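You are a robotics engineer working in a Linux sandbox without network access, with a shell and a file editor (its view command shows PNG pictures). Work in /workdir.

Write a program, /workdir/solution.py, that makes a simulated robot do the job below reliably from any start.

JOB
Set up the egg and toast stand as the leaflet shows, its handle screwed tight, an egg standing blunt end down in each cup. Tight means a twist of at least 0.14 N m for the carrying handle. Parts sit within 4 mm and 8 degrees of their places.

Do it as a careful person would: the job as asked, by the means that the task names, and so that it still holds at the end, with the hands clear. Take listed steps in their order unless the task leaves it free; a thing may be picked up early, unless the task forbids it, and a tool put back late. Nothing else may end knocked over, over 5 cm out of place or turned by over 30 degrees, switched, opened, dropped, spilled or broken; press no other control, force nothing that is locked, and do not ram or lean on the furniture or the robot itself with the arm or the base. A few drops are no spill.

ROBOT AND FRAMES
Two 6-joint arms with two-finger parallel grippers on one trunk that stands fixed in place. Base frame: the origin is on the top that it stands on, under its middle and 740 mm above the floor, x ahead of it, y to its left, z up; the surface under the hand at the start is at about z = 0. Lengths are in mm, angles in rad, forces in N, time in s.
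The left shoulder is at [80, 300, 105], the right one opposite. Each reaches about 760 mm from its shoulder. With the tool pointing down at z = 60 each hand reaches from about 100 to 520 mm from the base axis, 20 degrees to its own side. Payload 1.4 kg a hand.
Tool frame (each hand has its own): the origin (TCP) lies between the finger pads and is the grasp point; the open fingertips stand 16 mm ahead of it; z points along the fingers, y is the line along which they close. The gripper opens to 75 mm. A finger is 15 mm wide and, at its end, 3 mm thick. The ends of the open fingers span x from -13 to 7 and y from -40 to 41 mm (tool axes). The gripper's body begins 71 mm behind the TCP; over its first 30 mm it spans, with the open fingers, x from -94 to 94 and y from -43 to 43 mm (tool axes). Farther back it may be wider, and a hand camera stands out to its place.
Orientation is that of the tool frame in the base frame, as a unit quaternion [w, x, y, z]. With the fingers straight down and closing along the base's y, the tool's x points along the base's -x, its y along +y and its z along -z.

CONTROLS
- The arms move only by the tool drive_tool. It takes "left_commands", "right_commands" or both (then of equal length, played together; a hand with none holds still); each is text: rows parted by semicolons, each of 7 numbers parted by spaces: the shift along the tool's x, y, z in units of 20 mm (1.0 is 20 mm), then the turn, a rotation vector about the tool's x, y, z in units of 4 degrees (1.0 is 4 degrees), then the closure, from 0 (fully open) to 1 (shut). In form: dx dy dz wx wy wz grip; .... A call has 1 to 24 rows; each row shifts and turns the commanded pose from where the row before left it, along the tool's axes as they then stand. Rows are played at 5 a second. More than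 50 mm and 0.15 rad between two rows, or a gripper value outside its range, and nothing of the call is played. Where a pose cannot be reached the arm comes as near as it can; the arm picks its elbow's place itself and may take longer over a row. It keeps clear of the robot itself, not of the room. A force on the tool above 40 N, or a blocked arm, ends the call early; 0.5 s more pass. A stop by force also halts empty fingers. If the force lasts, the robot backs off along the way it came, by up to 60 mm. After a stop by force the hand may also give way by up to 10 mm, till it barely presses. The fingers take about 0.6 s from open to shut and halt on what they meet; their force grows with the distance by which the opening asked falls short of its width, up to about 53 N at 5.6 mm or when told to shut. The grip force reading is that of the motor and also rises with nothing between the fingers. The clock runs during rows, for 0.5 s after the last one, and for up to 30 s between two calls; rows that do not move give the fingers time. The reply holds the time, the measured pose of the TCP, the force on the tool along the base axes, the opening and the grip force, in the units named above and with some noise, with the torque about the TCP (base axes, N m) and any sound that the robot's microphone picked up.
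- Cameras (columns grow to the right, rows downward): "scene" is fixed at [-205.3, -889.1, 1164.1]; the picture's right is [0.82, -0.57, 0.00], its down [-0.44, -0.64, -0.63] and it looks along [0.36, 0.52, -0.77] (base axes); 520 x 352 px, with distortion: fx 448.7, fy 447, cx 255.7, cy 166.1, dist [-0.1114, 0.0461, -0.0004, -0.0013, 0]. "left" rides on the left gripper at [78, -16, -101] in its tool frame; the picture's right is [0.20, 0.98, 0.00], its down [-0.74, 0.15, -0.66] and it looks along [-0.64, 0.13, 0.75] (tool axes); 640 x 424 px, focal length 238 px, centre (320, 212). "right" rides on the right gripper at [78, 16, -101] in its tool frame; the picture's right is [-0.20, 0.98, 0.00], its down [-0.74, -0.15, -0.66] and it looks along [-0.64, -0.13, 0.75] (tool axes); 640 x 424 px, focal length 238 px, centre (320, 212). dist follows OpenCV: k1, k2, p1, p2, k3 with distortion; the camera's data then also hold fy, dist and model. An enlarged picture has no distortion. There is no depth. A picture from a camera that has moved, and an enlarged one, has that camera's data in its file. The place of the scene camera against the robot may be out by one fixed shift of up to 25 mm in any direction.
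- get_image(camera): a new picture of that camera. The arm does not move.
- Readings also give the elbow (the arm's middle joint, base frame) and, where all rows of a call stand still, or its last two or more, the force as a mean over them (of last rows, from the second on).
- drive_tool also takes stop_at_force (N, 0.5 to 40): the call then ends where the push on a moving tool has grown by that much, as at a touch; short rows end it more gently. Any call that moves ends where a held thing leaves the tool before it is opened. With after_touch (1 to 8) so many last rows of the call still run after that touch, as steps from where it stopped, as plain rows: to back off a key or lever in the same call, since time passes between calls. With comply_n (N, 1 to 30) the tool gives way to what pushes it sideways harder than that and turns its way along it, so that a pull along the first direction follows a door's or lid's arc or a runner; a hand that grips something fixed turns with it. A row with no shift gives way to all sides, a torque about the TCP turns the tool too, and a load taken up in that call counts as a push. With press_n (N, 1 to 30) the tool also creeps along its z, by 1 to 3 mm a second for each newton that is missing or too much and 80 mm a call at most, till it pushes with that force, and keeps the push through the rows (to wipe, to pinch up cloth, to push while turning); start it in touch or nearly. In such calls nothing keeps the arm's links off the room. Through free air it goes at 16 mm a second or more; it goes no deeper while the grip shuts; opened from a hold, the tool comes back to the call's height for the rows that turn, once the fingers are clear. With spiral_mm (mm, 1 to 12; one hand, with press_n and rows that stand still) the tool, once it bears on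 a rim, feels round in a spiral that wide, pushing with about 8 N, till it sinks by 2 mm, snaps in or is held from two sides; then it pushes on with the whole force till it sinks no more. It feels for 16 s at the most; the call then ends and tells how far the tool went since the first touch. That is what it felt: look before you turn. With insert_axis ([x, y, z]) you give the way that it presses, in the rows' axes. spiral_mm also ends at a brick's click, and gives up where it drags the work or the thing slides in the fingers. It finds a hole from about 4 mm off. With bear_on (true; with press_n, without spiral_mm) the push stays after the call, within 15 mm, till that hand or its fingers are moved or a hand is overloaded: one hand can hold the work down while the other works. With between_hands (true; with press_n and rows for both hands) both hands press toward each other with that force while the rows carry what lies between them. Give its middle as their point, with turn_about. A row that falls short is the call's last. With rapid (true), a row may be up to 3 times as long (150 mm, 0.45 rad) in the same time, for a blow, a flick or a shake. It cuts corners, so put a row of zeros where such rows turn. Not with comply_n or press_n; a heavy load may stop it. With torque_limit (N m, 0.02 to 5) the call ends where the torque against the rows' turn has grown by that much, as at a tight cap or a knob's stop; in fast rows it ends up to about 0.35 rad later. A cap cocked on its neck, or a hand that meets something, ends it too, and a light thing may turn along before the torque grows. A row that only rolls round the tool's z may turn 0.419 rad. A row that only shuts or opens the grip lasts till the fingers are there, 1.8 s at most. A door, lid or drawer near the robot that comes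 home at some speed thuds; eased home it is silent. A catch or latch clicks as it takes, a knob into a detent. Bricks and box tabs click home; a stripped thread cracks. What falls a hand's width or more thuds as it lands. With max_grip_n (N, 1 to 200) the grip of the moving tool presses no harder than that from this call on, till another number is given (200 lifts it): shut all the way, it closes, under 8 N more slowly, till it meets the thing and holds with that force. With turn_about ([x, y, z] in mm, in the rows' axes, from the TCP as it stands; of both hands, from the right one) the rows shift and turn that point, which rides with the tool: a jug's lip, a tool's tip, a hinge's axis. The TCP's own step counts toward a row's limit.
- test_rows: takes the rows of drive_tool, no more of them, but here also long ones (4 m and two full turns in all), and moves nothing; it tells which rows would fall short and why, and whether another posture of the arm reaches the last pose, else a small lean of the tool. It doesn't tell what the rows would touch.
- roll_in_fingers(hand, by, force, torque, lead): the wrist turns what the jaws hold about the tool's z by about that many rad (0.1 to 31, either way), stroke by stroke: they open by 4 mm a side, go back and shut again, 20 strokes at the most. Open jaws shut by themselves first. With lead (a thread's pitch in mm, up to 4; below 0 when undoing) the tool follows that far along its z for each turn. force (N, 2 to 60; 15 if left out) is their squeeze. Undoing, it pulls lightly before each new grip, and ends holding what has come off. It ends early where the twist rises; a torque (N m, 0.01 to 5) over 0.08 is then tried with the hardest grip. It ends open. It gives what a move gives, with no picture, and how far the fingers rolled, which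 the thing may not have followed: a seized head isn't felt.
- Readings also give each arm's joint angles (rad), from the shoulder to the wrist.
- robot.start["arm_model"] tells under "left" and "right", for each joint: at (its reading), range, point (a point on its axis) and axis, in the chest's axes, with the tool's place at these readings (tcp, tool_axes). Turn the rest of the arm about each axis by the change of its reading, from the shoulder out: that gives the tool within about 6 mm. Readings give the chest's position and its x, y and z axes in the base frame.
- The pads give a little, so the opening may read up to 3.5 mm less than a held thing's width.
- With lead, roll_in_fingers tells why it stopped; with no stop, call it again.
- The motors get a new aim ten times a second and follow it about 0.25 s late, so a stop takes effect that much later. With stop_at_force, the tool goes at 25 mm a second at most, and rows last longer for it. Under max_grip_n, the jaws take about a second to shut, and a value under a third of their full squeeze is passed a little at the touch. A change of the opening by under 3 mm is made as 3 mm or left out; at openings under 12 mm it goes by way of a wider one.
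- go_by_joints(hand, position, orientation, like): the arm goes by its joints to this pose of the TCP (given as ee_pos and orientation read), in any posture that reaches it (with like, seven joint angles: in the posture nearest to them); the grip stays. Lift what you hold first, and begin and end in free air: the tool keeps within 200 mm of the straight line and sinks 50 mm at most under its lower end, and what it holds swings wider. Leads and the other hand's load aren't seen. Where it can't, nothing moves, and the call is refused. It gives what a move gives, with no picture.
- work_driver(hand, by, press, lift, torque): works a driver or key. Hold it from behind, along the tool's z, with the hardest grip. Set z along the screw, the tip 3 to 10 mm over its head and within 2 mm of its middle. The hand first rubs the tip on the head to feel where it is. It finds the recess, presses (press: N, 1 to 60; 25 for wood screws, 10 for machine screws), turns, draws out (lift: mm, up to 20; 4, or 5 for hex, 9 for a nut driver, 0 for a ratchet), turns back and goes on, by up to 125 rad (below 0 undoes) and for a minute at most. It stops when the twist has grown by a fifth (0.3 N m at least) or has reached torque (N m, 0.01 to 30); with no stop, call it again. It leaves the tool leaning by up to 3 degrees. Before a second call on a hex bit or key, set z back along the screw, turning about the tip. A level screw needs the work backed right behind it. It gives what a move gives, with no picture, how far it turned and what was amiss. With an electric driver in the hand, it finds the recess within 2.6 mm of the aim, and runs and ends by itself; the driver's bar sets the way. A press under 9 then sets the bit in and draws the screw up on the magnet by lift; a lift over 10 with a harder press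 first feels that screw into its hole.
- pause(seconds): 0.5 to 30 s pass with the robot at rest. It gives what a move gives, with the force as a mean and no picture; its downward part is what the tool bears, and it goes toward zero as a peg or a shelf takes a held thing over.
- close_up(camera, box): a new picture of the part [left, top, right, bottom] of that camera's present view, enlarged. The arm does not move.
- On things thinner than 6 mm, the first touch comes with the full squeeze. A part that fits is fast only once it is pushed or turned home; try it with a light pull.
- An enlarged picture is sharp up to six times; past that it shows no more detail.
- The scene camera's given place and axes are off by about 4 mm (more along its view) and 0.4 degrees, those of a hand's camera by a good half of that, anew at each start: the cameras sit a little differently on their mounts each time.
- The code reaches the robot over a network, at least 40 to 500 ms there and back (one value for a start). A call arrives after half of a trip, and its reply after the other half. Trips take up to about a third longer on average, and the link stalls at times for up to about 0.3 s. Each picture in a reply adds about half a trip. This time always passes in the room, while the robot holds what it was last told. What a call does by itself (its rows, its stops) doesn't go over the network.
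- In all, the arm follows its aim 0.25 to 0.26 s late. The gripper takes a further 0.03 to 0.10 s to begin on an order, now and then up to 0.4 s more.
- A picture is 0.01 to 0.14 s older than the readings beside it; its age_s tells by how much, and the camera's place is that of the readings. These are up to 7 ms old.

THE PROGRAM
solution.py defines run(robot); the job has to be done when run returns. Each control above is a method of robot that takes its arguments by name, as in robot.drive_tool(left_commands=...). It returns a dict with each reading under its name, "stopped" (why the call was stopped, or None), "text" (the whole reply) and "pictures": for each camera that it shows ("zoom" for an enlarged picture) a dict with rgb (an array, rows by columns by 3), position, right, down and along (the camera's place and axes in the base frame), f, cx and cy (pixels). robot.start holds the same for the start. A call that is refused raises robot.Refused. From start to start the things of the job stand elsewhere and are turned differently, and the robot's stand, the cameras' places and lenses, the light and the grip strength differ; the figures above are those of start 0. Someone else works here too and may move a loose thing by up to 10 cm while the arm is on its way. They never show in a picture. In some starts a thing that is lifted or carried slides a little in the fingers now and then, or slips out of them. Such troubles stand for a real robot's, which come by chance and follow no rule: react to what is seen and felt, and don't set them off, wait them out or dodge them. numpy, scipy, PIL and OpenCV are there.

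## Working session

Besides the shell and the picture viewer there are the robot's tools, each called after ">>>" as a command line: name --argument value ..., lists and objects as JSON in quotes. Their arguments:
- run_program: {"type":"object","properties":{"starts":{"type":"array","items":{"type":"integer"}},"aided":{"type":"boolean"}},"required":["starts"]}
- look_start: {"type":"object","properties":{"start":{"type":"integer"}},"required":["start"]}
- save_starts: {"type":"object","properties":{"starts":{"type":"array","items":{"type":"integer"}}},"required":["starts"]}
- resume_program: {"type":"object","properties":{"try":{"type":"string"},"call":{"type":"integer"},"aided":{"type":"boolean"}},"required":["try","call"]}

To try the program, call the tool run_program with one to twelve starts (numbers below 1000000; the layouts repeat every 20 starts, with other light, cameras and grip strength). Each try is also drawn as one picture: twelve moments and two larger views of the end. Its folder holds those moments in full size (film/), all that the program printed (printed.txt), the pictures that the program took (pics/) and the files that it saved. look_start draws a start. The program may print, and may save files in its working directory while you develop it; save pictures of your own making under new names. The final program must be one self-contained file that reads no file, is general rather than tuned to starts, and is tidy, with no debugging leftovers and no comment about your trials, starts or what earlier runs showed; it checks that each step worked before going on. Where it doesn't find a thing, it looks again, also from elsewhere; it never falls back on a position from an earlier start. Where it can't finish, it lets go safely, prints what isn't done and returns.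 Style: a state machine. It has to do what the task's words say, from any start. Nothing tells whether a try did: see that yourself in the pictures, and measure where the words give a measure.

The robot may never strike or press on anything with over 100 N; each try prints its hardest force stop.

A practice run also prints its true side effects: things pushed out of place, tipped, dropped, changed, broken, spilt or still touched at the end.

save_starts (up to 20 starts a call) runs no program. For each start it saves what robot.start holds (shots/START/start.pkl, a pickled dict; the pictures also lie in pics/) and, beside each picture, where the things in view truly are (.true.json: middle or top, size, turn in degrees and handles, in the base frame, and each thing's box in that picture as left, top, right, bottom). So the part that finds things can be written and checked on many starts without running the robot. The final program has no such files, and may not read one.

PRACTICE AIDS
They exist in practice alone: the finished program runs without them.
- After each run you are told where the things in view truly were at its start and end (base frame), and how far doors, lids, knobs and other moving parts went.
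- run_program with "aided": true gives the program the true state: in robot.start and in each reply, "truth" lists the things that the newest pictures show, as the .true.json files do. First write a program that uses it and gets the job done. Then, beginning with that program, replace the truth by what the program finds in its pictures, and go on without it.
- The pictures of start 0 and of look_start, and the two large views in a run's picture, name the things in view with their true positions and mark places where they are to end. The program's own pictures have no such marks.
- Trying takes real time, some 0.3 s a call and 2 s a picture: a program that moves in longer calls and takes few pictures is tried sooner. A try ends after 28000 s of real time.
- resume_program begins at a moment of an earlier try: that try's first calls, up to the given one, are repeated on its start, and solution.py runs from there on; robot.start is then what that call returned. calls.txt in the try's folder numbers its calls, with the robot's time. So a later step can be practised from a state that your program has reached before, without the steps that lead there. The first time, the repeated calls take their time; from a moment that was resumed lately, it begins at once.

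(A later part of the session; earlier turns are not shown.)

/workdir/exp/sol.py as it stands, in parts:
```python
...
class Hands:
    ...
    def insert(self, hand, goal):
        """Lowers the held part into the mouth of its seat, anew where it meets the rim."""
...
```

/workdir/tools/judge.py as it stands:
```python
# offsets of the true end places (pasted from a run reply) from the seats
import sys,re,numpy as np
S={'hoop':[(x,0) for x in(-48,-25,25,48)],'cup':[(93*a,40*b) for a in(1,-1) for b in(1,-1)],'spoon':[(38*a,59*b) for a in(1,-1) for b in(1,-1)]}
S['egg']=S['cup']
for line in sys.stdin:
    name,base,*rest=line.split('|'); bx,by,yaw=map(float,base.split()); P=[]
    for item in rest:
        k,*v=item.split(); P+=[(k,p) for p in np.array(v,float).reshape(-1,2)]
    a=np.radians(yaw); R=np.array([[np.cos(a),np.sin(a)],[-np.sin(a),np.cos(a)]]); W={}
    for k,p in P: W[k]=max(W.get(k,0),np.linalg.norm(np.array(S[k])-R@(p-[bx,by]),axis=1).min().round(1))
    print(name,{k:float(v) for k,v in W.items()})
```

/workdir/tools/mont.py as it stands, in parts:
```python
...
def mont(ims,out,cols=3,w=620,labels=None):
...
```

```bash
cd /workdir; python3 tools/judge.py <<'E'
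316|303 -161 -0.55|hoop 350 -162 254 -161 275 -160 325 -161|cup 395 -202 396 -123 210 -121 209 -200|egg 210 -121 395 -202 209 -201 396 -122|spoon 262 -221 265 -101 340 -220
317|391 -194 -85|hoop 389 -166 386 -146 394 -245 393 -216|cup 423 -98 437 -283 344 -105 358 -290|egg 423 -98 344 -105 358 -290 437 -284|spoon 329 -161 334 -236 453 -227
318|313 -188 -12|hoop 360 -198 266 -178 285 -182 337 -193|cup 412 -168 230 -130 395 -246 214 -209|egg 214 -209 395 -246 230 -130 412 -167|spoon 263 -237 338 -253 287 -122
319|339 -179 109|hoop 329 -153 323 -134 356 -225 346 -200|cup 345 -78 407 -254 333 -280|egg 270 -105 345 -78 333 -280 408 -254|spoon 296 -235 271 -162 407 -195 382 -124
321|264 -287 176|hoop 216 -283 315 -290 239 -285 286 -288|cup 353 -333 359 -253 174 -241 168 -319|egg 174 -241 359 -253 169 -319 353 -333|spoon 222 -343 230 -225 297 -348
322|298 -197 -164|hoop 344 -184 251 -211 274 -204 322 -190|cup 376 -134 398 -210 198 -184 220 -261|egg 376 -133 220 -261 198 -184 398 -211|spoon 277 -264 246 -151 351 -244
323|311 -292 16|hoop 265 -305 357 -279 288 -299 335 -284|cup 390 -227 233 -355 411 -305 211 -279|egg 233 -355 411 -305 211 -279 390 -227|spoon 258 -245 291 -358 332 -224
325|389 -189 -66|hoop 379 -167 369 -145 408 -231 399 -212|cup 387 -88 390 -290 464 -258 314 -120|egg 391 -291 464 -257 313 -120 387 -87|spoon 320 -179 350 -248 427 -131
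326|341 -132 -128|hoop 357 -113 371 -95 311 -170 326 -152|cup 429 -83 315 -230 367 -35 253 -180|egg 430 -83 316 -230 253 -180 367 -34|spoon 271 -125 364 -198 318 -65
327|350 -270 -6|hoop 303 -266 400 -274 322 -267 375 -273|cup 446 -239 439 -319 262 -222 254 -301|egg 262 -222 439 -319 254 -301 446 -239|spoon 307 -325 319 -208 383 -332
E
ls runs/034_start316 runs/034_start316/film; cat tools/mont.py
```

```text
316 {'hoop': 3.1, 'cup': 1.2, 'egg': 1.1, 'spoon': 2.8}
317 {'hoop': 3.4, 'cup': 2.0, 'egg': 2.1, 'spoon': 1.8}
318 {'hoop': 3.6, 'cup': 1.2, 'egg': 1.2, 'spoon': 1.2}
319 {'hoop': 3.0, 'cup': 1.5, 'egg': 1.5, 'spoon': 1.0}
321 {'hoop': 3.1, 'cup': 1.5, 'egg': 1.5, 'spoon': 0.9}
322 {'hoop': 1.2, 'cup': 1.1, 'egg': 1.3, 'spoon': 0.8}
323 {'hoop': 1.1, 'cup': 1.1, 'egg': 1.1, 'spoon': 1.2}
325 {'hoop': 1.9, 'cup': 0.8, 'egg': 1.7, 'spoon': 0.8}
326 {'hoop': 0.9, 'cup': 1.0, 'egg': 1.0, 'spoon': 0.7}
327 {'hoop': 3.2, 'cup': 1.5, 'egg': 1.5, 'spoon': 1.5}
runs/034_start316:
calls.txt
film
film.png
pics
printed.txt
solution.py

runs/034_start316/film:
00_0s.png
01_49s.png
02_86s.png
03_126s.png
04_180s.png
05_250s.png
06_353s.png
07_484s.png
08_674s.png
09_784s.png
10_919s.png
11_999s.png
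import sys,cv2,numpy as np,os
def mont(ims,out,cols=3,w=620,labels=None):
    h=int(w*424/640); rows=(len(ims)+cols-1)//cols
    C=np.zeros((rows*h,cols*w,3),np.uint8)
    for k,i in enumerate(ims):
        if i.ndim==2: i=cv2.cvtColor(i,cv2.COLOR_GRAY2BGR)
        s=min(h/i.shape[0],w/i.shape[1]); i=cv2.resize(i,(int(i.shape[1]*s),int(i.shape[0]*s)),interpolation=cv2.INTER_AREA if s<1 else cv2.INTER_CUBIC)
        if labels: cv2.putText(i,labels[k],(4,16),0,0.55,(0,0,0),3); cv2.putText(i,labels[k],(4,16),0,0.55,(0,255,255),1)
        C[k//cols*h:k//cols*h+i.shape[0],k%cols*w:k%cols*w+i.shape[1]]=i
    cv2.imwrite(out,C)
if __name__=='__main__':
    fs=sys.argv[3:]
    mont([cv2.imread(f) for f in fs],'/workdir/v/a.png',int(sys.argv[1]),int(sys.argv[2]),[os.path.basename(f)[:-4] for f in fs])
```

View /workdir/runs/034_start316/film.png

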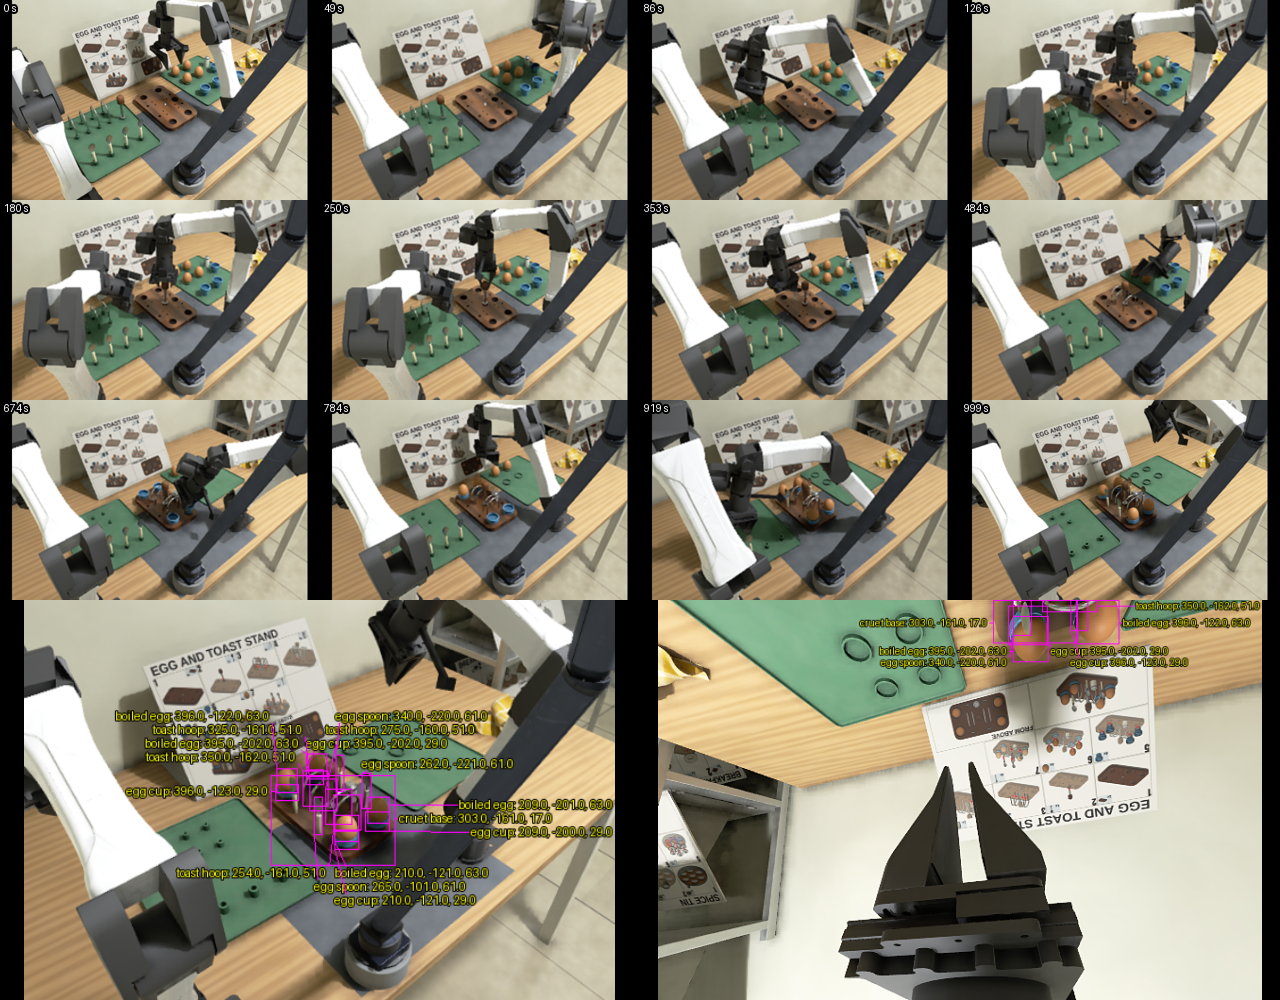

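```bash
cd /workdir && python3 - <<'E'
import glob,cv2,sys
sys.path.insert(0,'tools')
from mont import mont
for name,ss in (('a',[316,317,318,319,321]),('b',[322,323,325,326,327])):
    ims=[];lab=[]
    for s in ss:
        fs=sorted(glob.glob(f'runs/034_start{s}/pics/*.png'),key=lambda f:int(f.split('/')[-1].split('_')[0]))[-4:]
        for f in (fs[0],fs[2],fs[3]):
            im=cv2.imread(f)
            if 'left' in f or 'right' in f: im=im[20:300,110:530]
            ims.append(im); lab.append(f'{s} '+f.split('/')[-1][:-4])
    mont(ims,f'v/{name}.png',3,520,lab)
E
```

```text
(no output)
```

View /workdir/v/a.png

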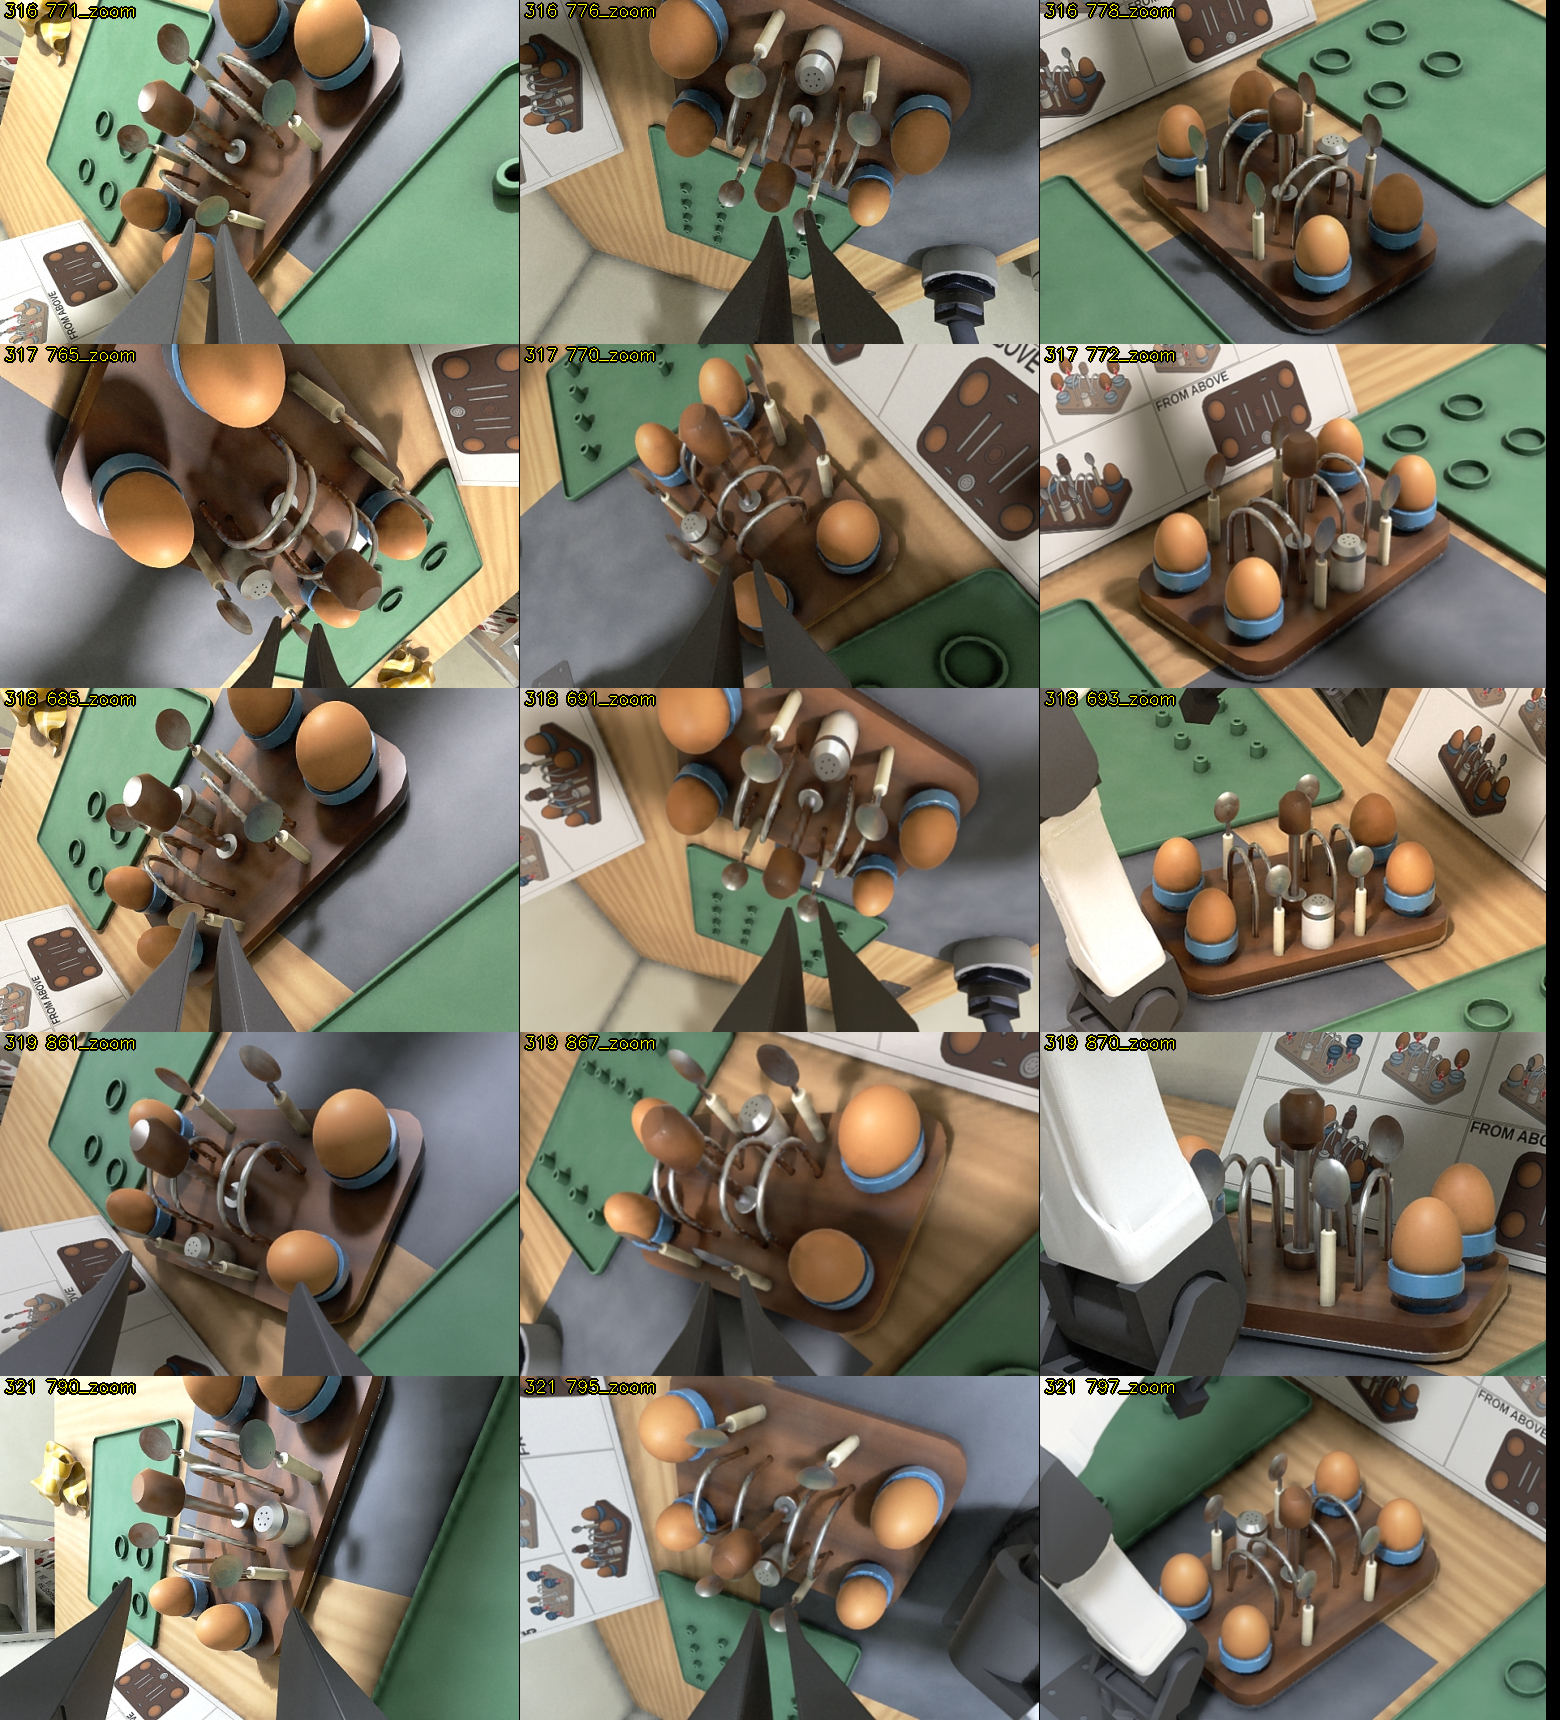

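View /workdir/v/b.png

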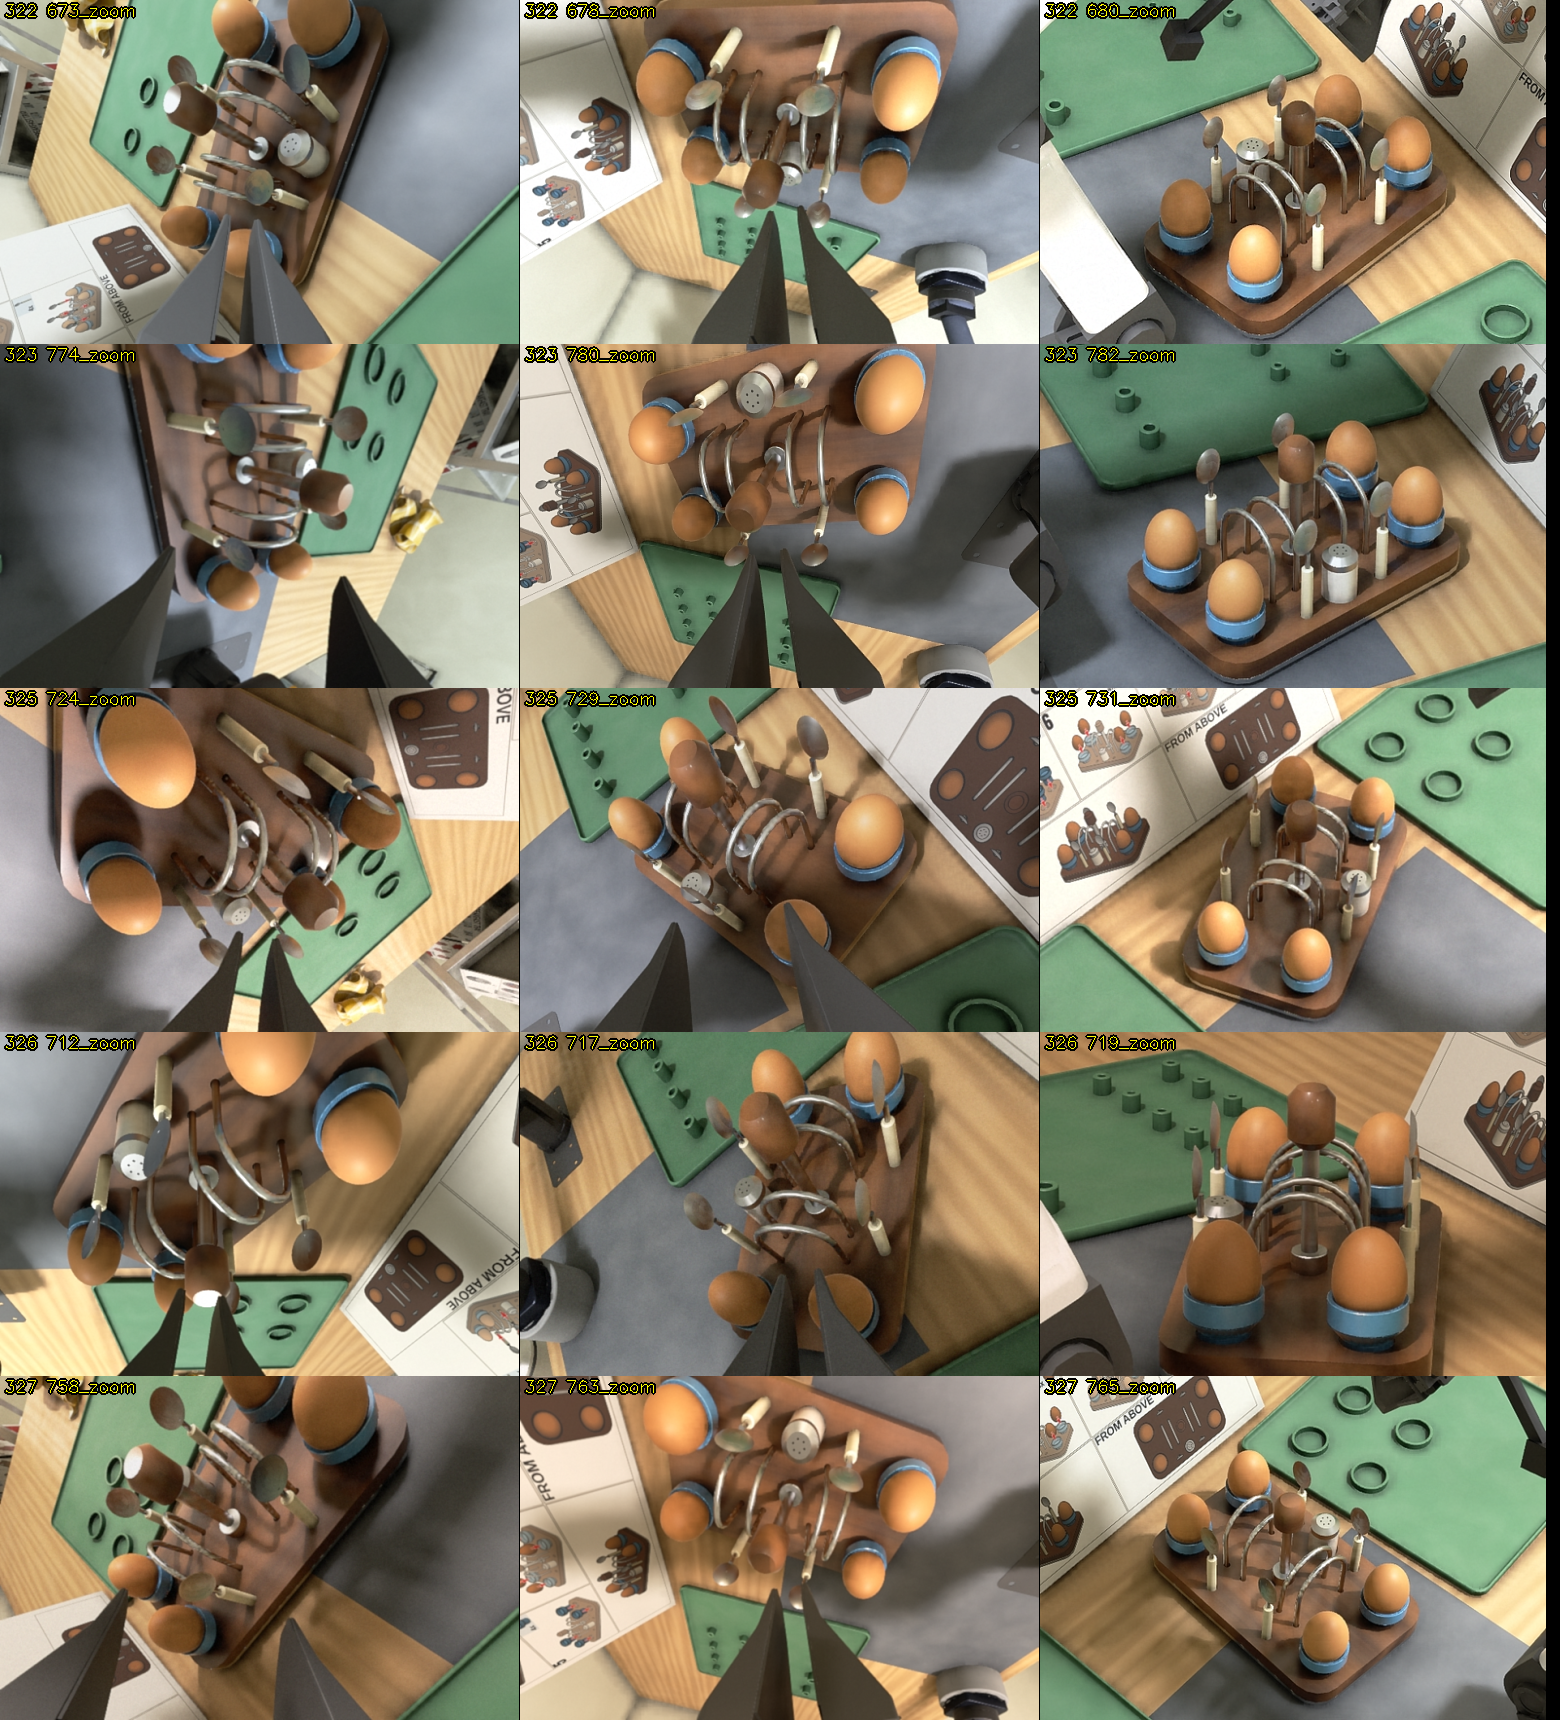

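```bash
cd /workdir && sed -n '20,24p' runs/034_start316/calls.txt | cut -c1-260; for d in runs/034_start*; do echo $d; grep -n -i -E "stopped|thud|leant|blocked|refus" $d/calls.txt | cut -c1-60,200-330 | head -5; done | head -c 5000; md5sum solution.py runs/034_start316/solution.py
```

```text
20 49.1 s get_image
21 51.4 s drive_tool
22 51.5 s get_image
23 54.2 s drive_tool
24 54.3 s get_image
runs/034_start316
runs/034_start317
runs/034_start318
runs/034_start319
runs/034_start321
runs/034_start322
runs/034_start323
runs/034_start325
runs/034_start326
runs/034_start327
3554786912831e85df8122b79a4c9f60  solution.py
3554786912831e85df8122b79a4c9f60  runs/034_start316/solution.py
```

>>> run_program --starts '[328,329,330,331,332,333,334,335,340,344]'

```text
start 328: the program ran to its end; ended at 1177 s after 686 calls; force stops 0; side effects: none; picture: runs/035_start328/film.png
truly, at the start (base frame, mm): cruet base middle [356.0, -228.0, 17.0], turned -9.0 degrees; toast hoop middle [443.0, 210.0, 47.0], turned -90.0 degrees; egg cup middle [273.0, -397.0, 25.0], turned -90.0 degrees; boiled egg middle [463.0, -400.0, 31.0], turned -90.0 degrees; egg spoon middle [270.0, 205.0, 57.0], turned -90.0 degrees; toast hoop middle [443.0, 165.0, 47.0], turned -90.0 degrees; egg cup middle [273.0, -480.0, 25.0], turned -90.0 degrees; boiled egg middle [385.0, -400.0, 31.0], turned -90.0 degrees; egg spoon middle [270.0, 145.0, 57.0], turned -90.0 degrees; toast hoop middle [443.0, 120.0, 47.0], turned -90.0 degrees; egg cup middle [175.0, -461.0, 21.0], turned 166.0 degrees; boiled egg middle [463.0, -480.0, 31.0], turned -90.0 degrees; egg spoon middle [270.0, 85.0, 57.0], turned -90.0 degrees; toast hoop middle [443.0, 75.0, 47.0], turned -90.0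 degrees; egg cup middle [357.0, -567.0, 25.0], turned -90.0 degrees; boiled egg middle [385.0, -480.0, 31.0], turned -90.0 degrees
truly, at the end (base frame, mm): cruet base middle [356.0, -228.0, 17.0], turned -9.0 degrees; toast hoop middle [401.0, -235.0, 51.0], turned -9.0 degrees; egg cup middle [442.0, -282.0, 29.0], turned -24.0 degrees; boiled egg middle [271.0, -174.0, 63.0], turned -21.0 degrees; egg spoon middle [310.0, -280.0, 61.0], turned 171.0 degrees; toast hoop middle [309.0, -220.0, 51.0], turned 171.0 degrees; egg cup middle [271.0, -174.0, 29.0], turned 65.0 degrees; boiled egg middle [454.0, -203.0, 63.0], turned -70.0 degrees; egg spoon middle [328.0, -164.0, 61.0], turned 171.0 degrees; toast hoop middle [329.0, -223.0, 51.0], turned 171.0 degrees; egg cup middle [454.0, -203.0, 29.0], turned -143.0 degrees; boiled egg middle [258.0, -253.0, 63.0], turned -83.0 degrees; egg spoon middle [385.0, -292.0, 61.0], turned 171.0 degrees; toast hoop middle [384.0, -232.0, 51.0], turned 171.0 degrees; egg cup middle [258.0, -253.0, 29.0], turned -70.0 degrees; boiled egg middle [442.0, -282.0, 63.0], turned -128.0 degrees
The stand is set up.

start 329: the program ran to its end; ended at 906 s after 667 calls; force stops 0; side effects: none; picture: runs/035_start329/film.png
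truly, at the start (base frame, mm): cruet base middle [279.0, -283.0, 17.0], turned -92.0 degrees; toast hoop middle [301.0, 108.0, 47.0], turned -87.0 degrees; egg cup middle [173.0, -497.0, 25.0], turned -90.0 degrees; boiled egg middle [362.0, -464.0, 31.0], turned 107.0 degrees; egg spoon middle [128.0, 93.0, 57.0], turned -87.0 degrees; toast hoop middle [304.0, 63.0, 47.0], turned -87.0 degrees; egg cup middle [173.0, -580.0, 25.0], turned -90.0 degrees; boiled egg middle [285.0, -500.0, 31.0], turned -90.0 degrees; egg spoon middle [132.0, 33.0, 57.0], turned -87.0 degrees; toast hoop middle [306.0, 18.0, 47.0], turned -87.0 degrees; egg cup middle [-43.0, -547.0, 21.0], turned 128.0 degrees; boiled egg middle [363.0, -580.0, 31.0], turned -90.0 degrees; egg spoon middle [136.0, -27.0, 57.0], turned -87.0 degrees; egg cup middle [284.0, -673.0, 25.0], turned -154.0 degrees; boiled egg middle [285.0, -580.0, 31.0], turned -90.0 degrees; egg spoon middle [139.0, -87.0, 57.0], turned -87.0 degrees
truly, at the end (base frame, mm): cruet base middle [279.0, -283.0, 17.0], turned -92.0 degrees; toast hoop middle [280.0, -261.0, 51.0], turned 88.0 degrees; egg cup middle [321.0, -192.0, 29.0], turned 15.0 degrees; boiled egg middle [321.0, -191.0, 63.0], turned 120.0 degrees; egg spoon middle [219.0, -320.0, 61.0], turned -91.0 degrees; toast hoop middle [278.0, -331.0, 51.0], turned -92.0 degrees; egg cup middle [241.0, -190.0, 29.0], turned 46.0 degrees; boiled egg middle [241.0, -189.0, 64.0], turned 28.0 degrees; egg spoon middle [221.0, -244.0, 61.0], turned -92.0 degrees; toast hoop middle [279.0, -237.0, 51.0], turned -92.0 degrees; egg cup middle [316.0, -377.0, 29.0], turned -143.0 degrees; boiled egg middle [236.0, -374.0, 63.0], turned -137.0 degrees; egg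 spoon middle [337.0, -322.0, 61.0], turned -92.0 degrees; toast hoop middle [278.0, -311.0, 51.0], turned -92.0 degrees; egg cup middle [236.0, -374.0, 29.0], turned -65.0 degrees; boiled egg middle [316.0, -377.0, 63.0], turned -63.0 degrees
Setback: the hoop cannot be seated as it is held
Setback: the hoop cannot be seated as it is held
The stand is set up.

start 330: the program ran to its end; ended at 910 s after 651 calls; force stops 0; side effects: none; picture: runs/035_start330/film.png
truly, at the start (base frame, mm): cruet base middle [303.0, -200.0, 17.0], turned -163.0 degrees; toast hoop middle [437.0, 203.0, 47.0], turned -89.0 degrees; egg cup middle [247.0, -385.0, 25.0], turned -91.0 degrees; boiled egg middle [437.0, -392.0, 31.0], turned -91.0 degrees; egg spoon middle [264.0, 195.0, 57.0], turned -89.0 degrees; toast hoop middle [438.0, 158.0, 47.0], turned -89.0 degrees; egg cup middle [245.0, -468.0, 25.0], turned -91.0 degrees; boiled egg middle [359.0, -390.0, 31.0], turned -91.0 degrees; egg spoon middle [265.0, 135.0, 57.0], turned -89.0 degrees; toast hoop middle [439.0, 113.0, 47.0], turned -89.0 degrees; egg cup middle [219.0, -572.0, 25.0], turned 140.0 degrees; boiled egg middle [435.0, -472.0, 31.0], turned -91.0 degrees; egg spoon middle [266.0, 75.0, 57.0], turned -89.0 degrees; toast hoop middle [439.0, 68.0, 47.0], turned -89.0 degrees; egg cup middle [342.0, -548.0, 25.0], turned -166.0 degrees; boiled egg middle [357.0, -470.0, 31.0], turned -91.0 degrees
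truly, at the end (base frame, mm): cruet base middle [302.0, -200.0, 17.0], turned -163.0 degrees; toast hoop middle [326.0, -192.0, 51.0], turned 17.0 degrees; egg cup middle [402.0, -212.0, 29.0], turned -85.0 degrees; boiled egg middle [225.0, -265.0, 63.0], turned -105.0 degrees; egg spoon middle [283.0, -267.0, 61.0], turned -165.0 degrees; toast hoop middle [346.0, -188.0, 51.0], turned -163.0 degrees; egg cup middle [380.0, -135.0, 29.0], turned -28.0 degrees; boiled egg middle [402.0, -212.0, 63.0], turned -124.0 degrees; egg spoon middle [249.0, -155.0, 61.0], turned -164.0 degrees; toast hoop middle [257.0, -213.0, 51.0], turned -163.0 degrees; egg cup middle [202.0, -189.0, 29.0], turned -23.0 degrees; boiled egg middle [203.0, -189.0, 63.0], turned 75.0 degrees; egg spoon middle [356.0, -246.0, 61.0], turned -163.0 degrees; toast hoop middle [279.0, -207.0, 51.0], turned -163.0 degrees; egg cup middle [225.0, -264.0, 29.0], turned 166.0 degrees; boiled egg middle [380.0, -135.0, 63.0], turned -59.0 degrees
Setback: the right arm was held up: stopped in row 5 (right hand): the held thing left the tool; the commanded pose is now the measured one
The stand is set up.

start 331: the program ran to its end; ended at 1041 s after 675 calls; force stops 0; side effects: none; picture: runs/035_start331/film.png
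truly, at the start (base frame, mm): cruet base middle [303.0, -223.0, 17.0], turned -3.0 degrees; toast hoop middle [348.0, 171.0, 47.0], turned -90.0 degrees; egg cup middle [198.0, -428.0, 25.0], turned -90.0 degrees; boiled egg middle [388.0, -432.0, 31.0], turned -90.0 degrees; egg spoon middle [175.0, 165.0, 57.0], turned -90.0 degrees; toast hoop middle [348.0, 126.0, 47.0], turned -90.0 degrees; egg cup middle [198.0, -511.0, 25.0], turned -90.0 degrees; boiled egg middle [310.0, -432.0, 31.0], turned -90.0 degrees; egg spoon middle [175.0, 105.0, 57.0], turned -90.0 degrees; toast hoop middle [349.0, 81.0, 47.0], turned -90.0 degrees; egg cup middle [189.0, -628.0, 25.0], turned 130.0 degrees; boiled egg middle [388.0, -512.0, 31.0], turned -90.0 degrees; egg spoon middle [176.0, 45.0, 57.0], turned -90.0 degrees; toast hoop middle [349.0, 36.0, 47.0], turned -90.0 degrees; egg cup middle [282.0, -599.0, 25.0], turned -90.0 degrees; boiled egg middle [310.0, -512.0, 31.0], turned -90.0 degrees
truly, at the end (base frame, mm): cruet base middle [304.0, -223.0, 17.0], turned -3.0 degrees; toast hoop middle [256.0, -219.0, 51.0], turned 177.0 degrees; egg cup middle [209.0, -257.0, 29.0], turned -63.0 degrees; boiled egg middle [399.0, -188.0, 63.0], turned -48.0 degrees; egg spoon middle [263.0, -280.0, 61.0], turned 177.0 degrees; toast hoop middle [351.0, -225.0, 51.0], turned -3.0 degrees; egg cup middle [398.0, -188.0, 29.0], turned 10.0 degrees; boiled egg middle [213.0, -177.0, 63.0], turned 102.0 degrees; egg spoon middle [269.0, -161.0, 61.0], turned 177.0 degrees; toast hoop middle [276.0, -220.0, 51.0], turned 177.0 degrees; egg cup middle [393.0, -268.0, 29.0], turned -143.0 degrees; boiled egg middle [209.0, -257.0, 63.0], turned -21.0 degrees; egg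 spoon middle [338.0, -284.0, 61.0], turned 177.0 degrees; toast hoop middle [328.0, -225.0, 51.0], turned -4.0 degrees; egg cup middle [213.0, -178.0, 29.0], turned 84.0 degrees; boiled egg middle [394.0, -268.0, 63.0], turned -63.0 degrees
Setback: the cup is not where it was
The stand is set up.

start 332: the program ran to its end; ended at 1073 s after 698 calls; force stops 0; side effects: none; picture: runs/035_start332/film.png
truly, at the start (base frame, mm): cruet base middle [361.0, -252.0, 17.0], turned 177.0 degrees; toast hoop middle [434.0, 145.0, 47.0], turned -92.0 degrees; egg cup middle [257.0, -448.0, 25.0], turned -89.0 degrees; boiled egg middle [447.0, -447.0, 31.0], turned -89.0 degrees; egg spoon middle [261.0, 147.0, 57.0], turned -92.0 degrees; toast hoop middle [432.0, 100.0, 47.0], turned -92.0 degrees; egg cup middle [259.0, -531.0, 25.0], turned -89.0 degrees; boiled egg middle [369.0, -449.0, 31.0], turned -89.0 degrees; egg spoon middle [258.0, 87.0, 57.0], turned -92.0 degrees; toast hoop middle [430.0, 55.0, 47.0], turned -92.0 degrees; boiled egg middle [449.0, -527.0, 31.0], turned -89.0 degrees; egg spoon middle [256.0, 27.0, 57.0], turned -92.0 degrees; toast hoop middle [428.0, 10.0, 47.0], turned -92.0 degrees; egg cup middle [345.0, -617.0, 25.0], turned -89.0 degrees; boiled egg middle [371.0, -529.0, 31.0], turned -89.0 degrees; egg spoon middle [254.0, -33.0, 57.0], turned -92.0 degrees
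truly, at the end (base frame, mm): cruet base middle [361.0, -252.0, 17.0], turned 177.0 degrees; toast hoop middle [314.0, -250.0, 51.0], turned 177.0 degrees; egg cup middle [455.0, -217.0, 29.0], turned -46.0 degrees; boiled egg middle [266.0, -288.0, 64.0], turned -107.0 degrees; egg spoon middle [320.0, -309.0, 61.0], turned 177.0 degrees; toast hoop middle [409.0, -255.0, 51.0], turned -3.0 degrees; egg cup middle [452.0, -297.0, 29.0], turned -31.0 degrees; boiled egg middle [453.0, -297.0, 63.0], turned -140.0 degrees; egg spoon middle [326.0, -191.0, 61.0], turned 178.0 degrees; toast hoop middle [337.0, -251.0, 51.0], turned 177.0 degrees; egg cup middle [270.0, -208.0, 29.0], turned -49.0 degrees; boiled egg middle [270.0, -208.0, 63.0], turned -49.0 degrees; egg spoon middle [397.0, -313.0, 61.0], turned 177.0 degrees; toast hoop middle [386.0, -254.0, 51.0], turned 177.0 degrees; egg cup middle [266.0, -288.0, 29.0], turned -2.0 degrees; boiled egg middle [455.0, -217.0, 64.0], turned -31.0 degrees
The stand is set up.

start 333: the program ran to its end; ended at 1019 s after 682 calls; force stops 0; side effects: none; picture: runs/035_start333/film.png
truly, at the start (base frame, mm): cruet base middle [332.0, -233.0, 17.0], turned -14.0 degrees; toast hoop middle [424.0, 168.0, 47.0], turned -94.0 degrees; egg cup middle [265.0, -445.0, 25.0], turned -90.0 degrees; boiled egg middle [455.0, -447.0, 31.0], turned -90.0 degrees; egg spoon middle [252.0, 176.0, 57.0], turned -94.0 degrees; toast hoop middle [421.0, 123.0, 47.0], turned -94.0 degrees; egg cup middle [265.0, -528.0, 25.0], turned -90.0 degrees; boiled egg middle [377.0, -447.0, 31.0], turned -90.0 degrees; egg spoon middle [247.0, 116.0, 57.0], turned -94.0 degrees; toast hoop middle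 [418.0, 78.0, 47.0], turned -94.0 degrees; egg cup middle [257.0, -651.0, 25.0], turned 153.0 degrees; boiled egg middle [455.0, -527.0, 31.0], turned -90.0 degrees; egg spoon middle [243.0, 56.0, 57.0], turned -94.0 degrees; toast hoop middle [414.0, 33.0, 47.0], turned -94.0 degrees; egg cup middle [383.0, -600.0, 25.0], turned 49.0 degrees; boiled egg middle [377.0, -527.0, 31.0], turned -90.0 degrees
truly, at the end (base frame, mm): cruet base middle [332.0, -233.0, 17.0], turned -14.0 degrees; toast hoop middle [286.0, -221.0, 51.0], turned 167.0 degrees; egg cup middle [431.0, -215.0, 29.0], turned -43.0 degrees; boiled egg middle [251.0, -172.0, 64.0], turned 15.0 degrees; egg spoon middle [281.0, -282.0, 61.0], turned 166.0 degrees; toast hoop middle [378.0, -243.0, 51.0], turned -13.0 degrees; egg cup middle [412.0, -293.0, 29.0], turned -28.0 degrees; boiled egg middle [413.0, -294.0, 63.0], turned -60.0 degrees; egg spoon middle [309.0, -166.0, 61.0], turned 166.0 degrees; toast hoop middle [308.0, -226.0, 51.0], turned 167.0 degrees; egg cup middle [252.0, -172.0, 29.0], turned -26.0 degrees; boiled egg middle [232.0, -250.0, 64.0], turned -162.0 degrees; egg spoon middle [355.0, -299.0, 61.0], turned 166.0 degrees; toast hoop middle [359.0, -239.0, 51.0], turned 166.0 degrees; egg cup middle [232.0, -250.0, 29.0], turned 95.0 degrees; boiled egg middle [431.0, -215.0, 63.0], turned 1.0 degrees
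The stand is set up.

start 334: the program ran to its end; ended at 830 s after 592 calls; force stops 0; side effects: none; picture: runs/035_start334/film.png
truly, at the start (base frame, mm): cruet base middle [297.0, -233.0, 17.0], turned -105.0 degrees; toast hoop middle [364.0, 166.0, 47.0], turned -92.0 degrees; egg cup middle [223.0, -447.0, 25.0], turned -90.0 degrees; boiled egg middle [413.0, -450.0, 31.0], turned -90.0 degrees; egg spoon middle [191.0, 167.0, 57.0], turned -92.0 degrees; toast hoop middle [363.0, 121.0, 47.0], turned -92.0 degrees; egg cup middle [223.0, -530.0, 25.0], turned -90.0 degrees; egg spoon middle [189.0, 107.0, 57.0], turned -92.0 degrees; toast hoop middle [361.0, 76.0, 47.0], turned -92.0 degrees; egg cup middle [47.0, -507.0, 21.0], turned -168.0 degrees; boiled egg middle [413.0, -530.0, 31.0], turned -90.0 degrees; egg spoon middle [187.0, 47.0, 57.0], turned -92.0 degrees; toast hoop middle [360.0, 31.0, 47.0], turned -92.0 degrees; egg cup middle [307.0, -617.0, 25.0], turned -90.0 degrees; boiled egg middle [335.0, -530.0, 31.0], turned -90.0 degrees; egg spoon middle [185.0, -13.0, 57.0], turned -92.0 degrees
truly, at the end (base frame, mm): cruet base middle [297.0, -233.0, 17.0], turned -105.0 degrees; toast hoop middle [303.0, -209.0, 51.0], turned -105.0 degrees; egg cup middle [234.0, -312.0, 29.0], turned -38.0 degrees; boiled egg middle [310.0, -333.0, 64.0], turned -152.0 degrees; egg spoon middle [230.0, -255.0, 61.0], turned -105.0 degrees; toast hoop middle [285.0, -279.0, 51.0], turned -105.0 degrees; egg cup middle [282.0, -133.0, 29.0], turned 25.0 degrees; boiled egg middle [359.0, -154.0, 63.0], turned -88.0 degrees; egg spoon middle [250.0, -181.0, 61.0], turned -105.0 degrees; toast hoop middle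 [309.0, -187.0, 51.0], turned -105.0 degrees; egg cup middle [359.0, -154.0, 29.0], turned -52.0 degrees; boiled egg middle [234.0, -312.0, 63.0], turned 105.0 degrees; egg spoon middle [344.0, -285.0, 61.0], turned -105.0 degrees; toast hoop middle [292.0, -254.0, 51.0], turned -105.0 degrees; egg cup middle [310.0, -333.0, 29.0], turned -75.0 degrees; boiled egg middle [283.0, -133.0, 63.0], turned -62.0 degrees
Setback: the cup is not where it was
The stand is set up.

start 335: the program ran to its end; ended at 1189 s after 837 calls; force stops 0; side effects: none; picture: runs/035_start335/film.png
truly, at the start (base frame, mm): cruet base middle [312.0, -170.0, 17.0], turned -155.0 degrees; toast hoop middle [443.0, 210.0, 47.0], turned -90.0 degrees; egg cup middle [273.0, -397.0, 25.0], turned -90.0 degrees; boiled egg middle [463.0, -400.0, 31.0], turned -90.0 degrees; egg spoon middle [270.0, 205.0, 57.0], turned -90.0 degrees; toast hoop middle [443.0, 165.0, 47.0], turned -90.0 degrees; egg cup middle [273.0, -480.0, 25.0], turned -90.0 degrees; boiled egg middle [385.0, -400.0, 31.0], turned -90.0 degrees; egg spoon middle [270.0, 145.0, 57.0], turned -90.0 degrees; toast hoop middle [443.0, 120.0, 47.0], turned -90.0 degrees; boiled egg middle [463.0, -480.0, 31.0], turned -90.0 degrees; egg spoon middle [270.0, 85.0, 57.0], turned -90.0 degrees; toast hoop middle [443.0, 75.0, 47.0], turned -90.0 degrees; egg cup middle [357.0, -567.0, 25.0], turned -90.0 degrees; boiled egg middle [385.0, -480.0, 31.0], turned -90.0 degrees; egg spoon middle [270.0, 25.0, 57.0], turned -90.0 degrees
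truly, at the end (base frame, mm): cruet base middle [312.0, -170.0, 17.0], turned -155.0 degrees; toast hoop middle [334.0, -159.0, 51.0], turned -155.0 degrees; egg cup middle [211.0, -173.0, 29.0], turned 70.0 degrees; boiled egg middle [211.0, -173.0, 63.0], turned -51.0 degrees; egg spoon middle [302.0, -239.0, 61.0], turned -155.0 degrees; toast hoop middle [354.0, -151.0, 51.0], turned -155.0 degrees; egg cup middle [412.0, -167.0, 29.0], turned 8.0 degrees; boiled egg middle [413.0, -166.0, 63.0], turned -141.0 degrees; egg spoon middle [252.0, -133.0, 61.0], turned -155.0 degrees; toast hoop middle [266.0, -190.0, 51.0], turned -154.0 degrees; egg cup middle [379.0, -94.0, 29.0], turned 74.0 degrees; boiled egg middle [244.0, -245.0, 64.0], turned 85.0 degrees; egg spoon middle [371.0, -208.0, 61.0], turned -155.0 degrees; toast hoop middle [286.0, -181.0, 51.0], turned -155.0 degrees; egg cup middle [244.0, -245.0, 29.0], turned -81.0 degrees; boiled egg middle [379.0, -94.0, 63.0], turned -67.0 degrees
The stand is set up.

start 340: the program ran to its end; ended at 1316 s after 777 calls; force stops 0; side effects: none; picture: runs/035_start340/film.png
truly, at the start (base frame, mm): cruet base middle [367.0, -199.0, 17.0], turned 175.0 degrees; toast hoop middle [436.0, 212.0, 47.0], turned -92.0 degrees; egg cup middle [267.0, -386.0, 25.0], turned -92.0 degrees; boiled egg middle [457.0, -394.0, 31.0], turned -92.0 degrees; egg spoon middle [263.0, 213.0, 57.0], turned -92.0 degrees; toast hoop middle [435.0, 167.0, 47.0], turned -92.0 degrees; egg cup middle [265.0, -468.0, 25.0], turned -92.0 degrees; boiled egg middle [379.0, -392.0, 31.0], turned -92.0 degrees; egg spoon middle [261.0, 153.0, 57.0], turned -92.0 degrees; toast hoop middle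 [433.0, 122.0, 47.0], turned -92.0 degrees; egg cup middle [228.0, -562.0, 25.0], turned -155.0 degrees; boiled egg middle [455.0, -474.0, 31.0], turned -92.0 degrees; egg spoon middle [259.0, 93.0, 57.0], turned -92.0 degrees; toast hoop middle [432.0, 77.0, 47.0], turned -92.0 degrees; egg cup middle [323.0, -549.0, 25.0], turned -9.0 degrees; boiled egg middle [377.0, -472.0, 31.0], turned -92.0 degrees
truly, at the end (base frame, mm): cruet base middle [367.0, -199.0, 17.0], turned 175.0 degrees; toast hoop middle [321.0, -196.0, 51.0], turned 175.0 degrees; egg cup middle [463.0, -167.0, 29.0], turned -36.0 degrees; boiled egg middle [277.0, -152.0, 63.0], turned 83.0 degrees; egg spoon middle [324.0, -255.0, 61.0], turned 175.0 degrees; toast hoop middle [416.0, -203.0, 51.0], turned -5.0 degrees; egg cup middle [456.0, -247.0, 29.0], turned -51.0 degrees; boiled egg middle [463.0, -167.0, 63.0], turned 158.0 degrees; egg spoon middle [334.0, -137.0, 61.0], turned 175.0 degrees; toast hoop middle [340.0, -198.0, 51.0], turned 175.0 degrees; egg cup middle [277.0, -152.0, 29.0], turned 19.0 degrees; boiled egg middle [271.0, -231.0, 64.0], turned -34.0 degrees; egg spoon middle [399.0, -261.0, 61.0], turned 175.0 degrees; toast hoop middle [392.0, -201.0, 51.0], turned 175.0 degrees; egg cup middle [271.0, -231.0, 29.0], turned 62.0 degrees; boiled egg middle [457.0, -247.0, 63.0], turned -49.0 degrees
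Setback: the salt pot is not in the fingers as it should be
Setback: the right arm was held up: stopped in row 5 (right hand): the held thing left the tool; the commanded pose is now the measured one
The stand is set up.

start 344: the program ran to its end; ended at 878 s after 628 calls; force stops 0; side effects: none; picture: runs/035_start344/film.png
truly, at the start (base frame, mm): cruet base middle [338.0, -147.0, 17.0], turned 5.0 degrees; toast hoop middle [440.0, 200.0, 47.0], turned -93.0 degrees; egg cup middle [273.0, -397.0, 25.0], turned -90.0 degrees; boiled egg middle [463.0, -400.0, 31.0], turned -90.0 degrees; egg spoon middle [267.0, 204.0, 57.0], turned -93.0 degrees; toast hoop middle [438.0, 155.0, 47.0], turned -93.0 degrees; egg cup middle [273.0, -480.0, 25.0], turned -90.0 degrees; boiled egg middle [385.0, -400.0, 31.0], turned -90.0 degrees; egg spoon middle [264.0, 144.0, 57.0], turned -93.0 degrees; toast hoop middle [436.0, 110.0, 47.0], turned -93.0 degrees; egg cup middle [133.0, -463.0, 21.0], turned 153.0 degrees; boiled egg middle [463.0, -480.0, 31.0], turned -90.0 degrees; egg spoon middle [261.0, 84.0, 57.0], turned -93.0 degrees; toast hoop middle [433.0, 65.0, 47.0], turned -93.0 degrees; egg cup middle [357.0, -567.0, 25.0], turned -90.0 degrees; boiled egg middle [385.0, -480.0, 31.0], turned -90.0 degrees
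truly, at the end (base frame, mm): cruet base middle [338.0, -147.0, 17.0], turned 5.0 degrees; toast hoop middle [365.0, -144.0, 51.0], turned 5.0 degrees; egg cup middle [434.0, -178.0, 29.0], turned -16.0 degrees; boiled egg middle [434.0, -178.0, 63.0], turned -25.0 degrees; egg spoon middle [305.0, -209.0, 61.0], turned -175.0 degrees; toast hoop middle [386.0, -142.0, 51.0], turned -175.0 degrees; egg cup middle [242.0, -115.0, 29.0], turned 65.0 degrees; boiled egg middle [427.0, -100.0, 63.0], turned -158.0 degrees; egg spoon middle [295.0, -92.0, 61.0], turned -175.0 degrees; toast hoop middle [293.0, -150.0, 51.0], turned -175.0 degrees; egg cup middle [427.0, -100.0, 29.0], turned -48.0 degrees; boiled egg middle [249.0, -195.0, 63.0], turned -39.0 degrees; egg spoon middle [380.0, -202.0, 61.0], turned -174.0 degrees; toast hoop middle [313.0, -149.0, 51.0], turned -175.0 degrees; egg cup middle [249.0, -195.0, 29.0], turned -41.0 degrees; boiled egg middle [243.0, -115.0, 63.0], turned 6.0 degrees
The stand is set up.
```

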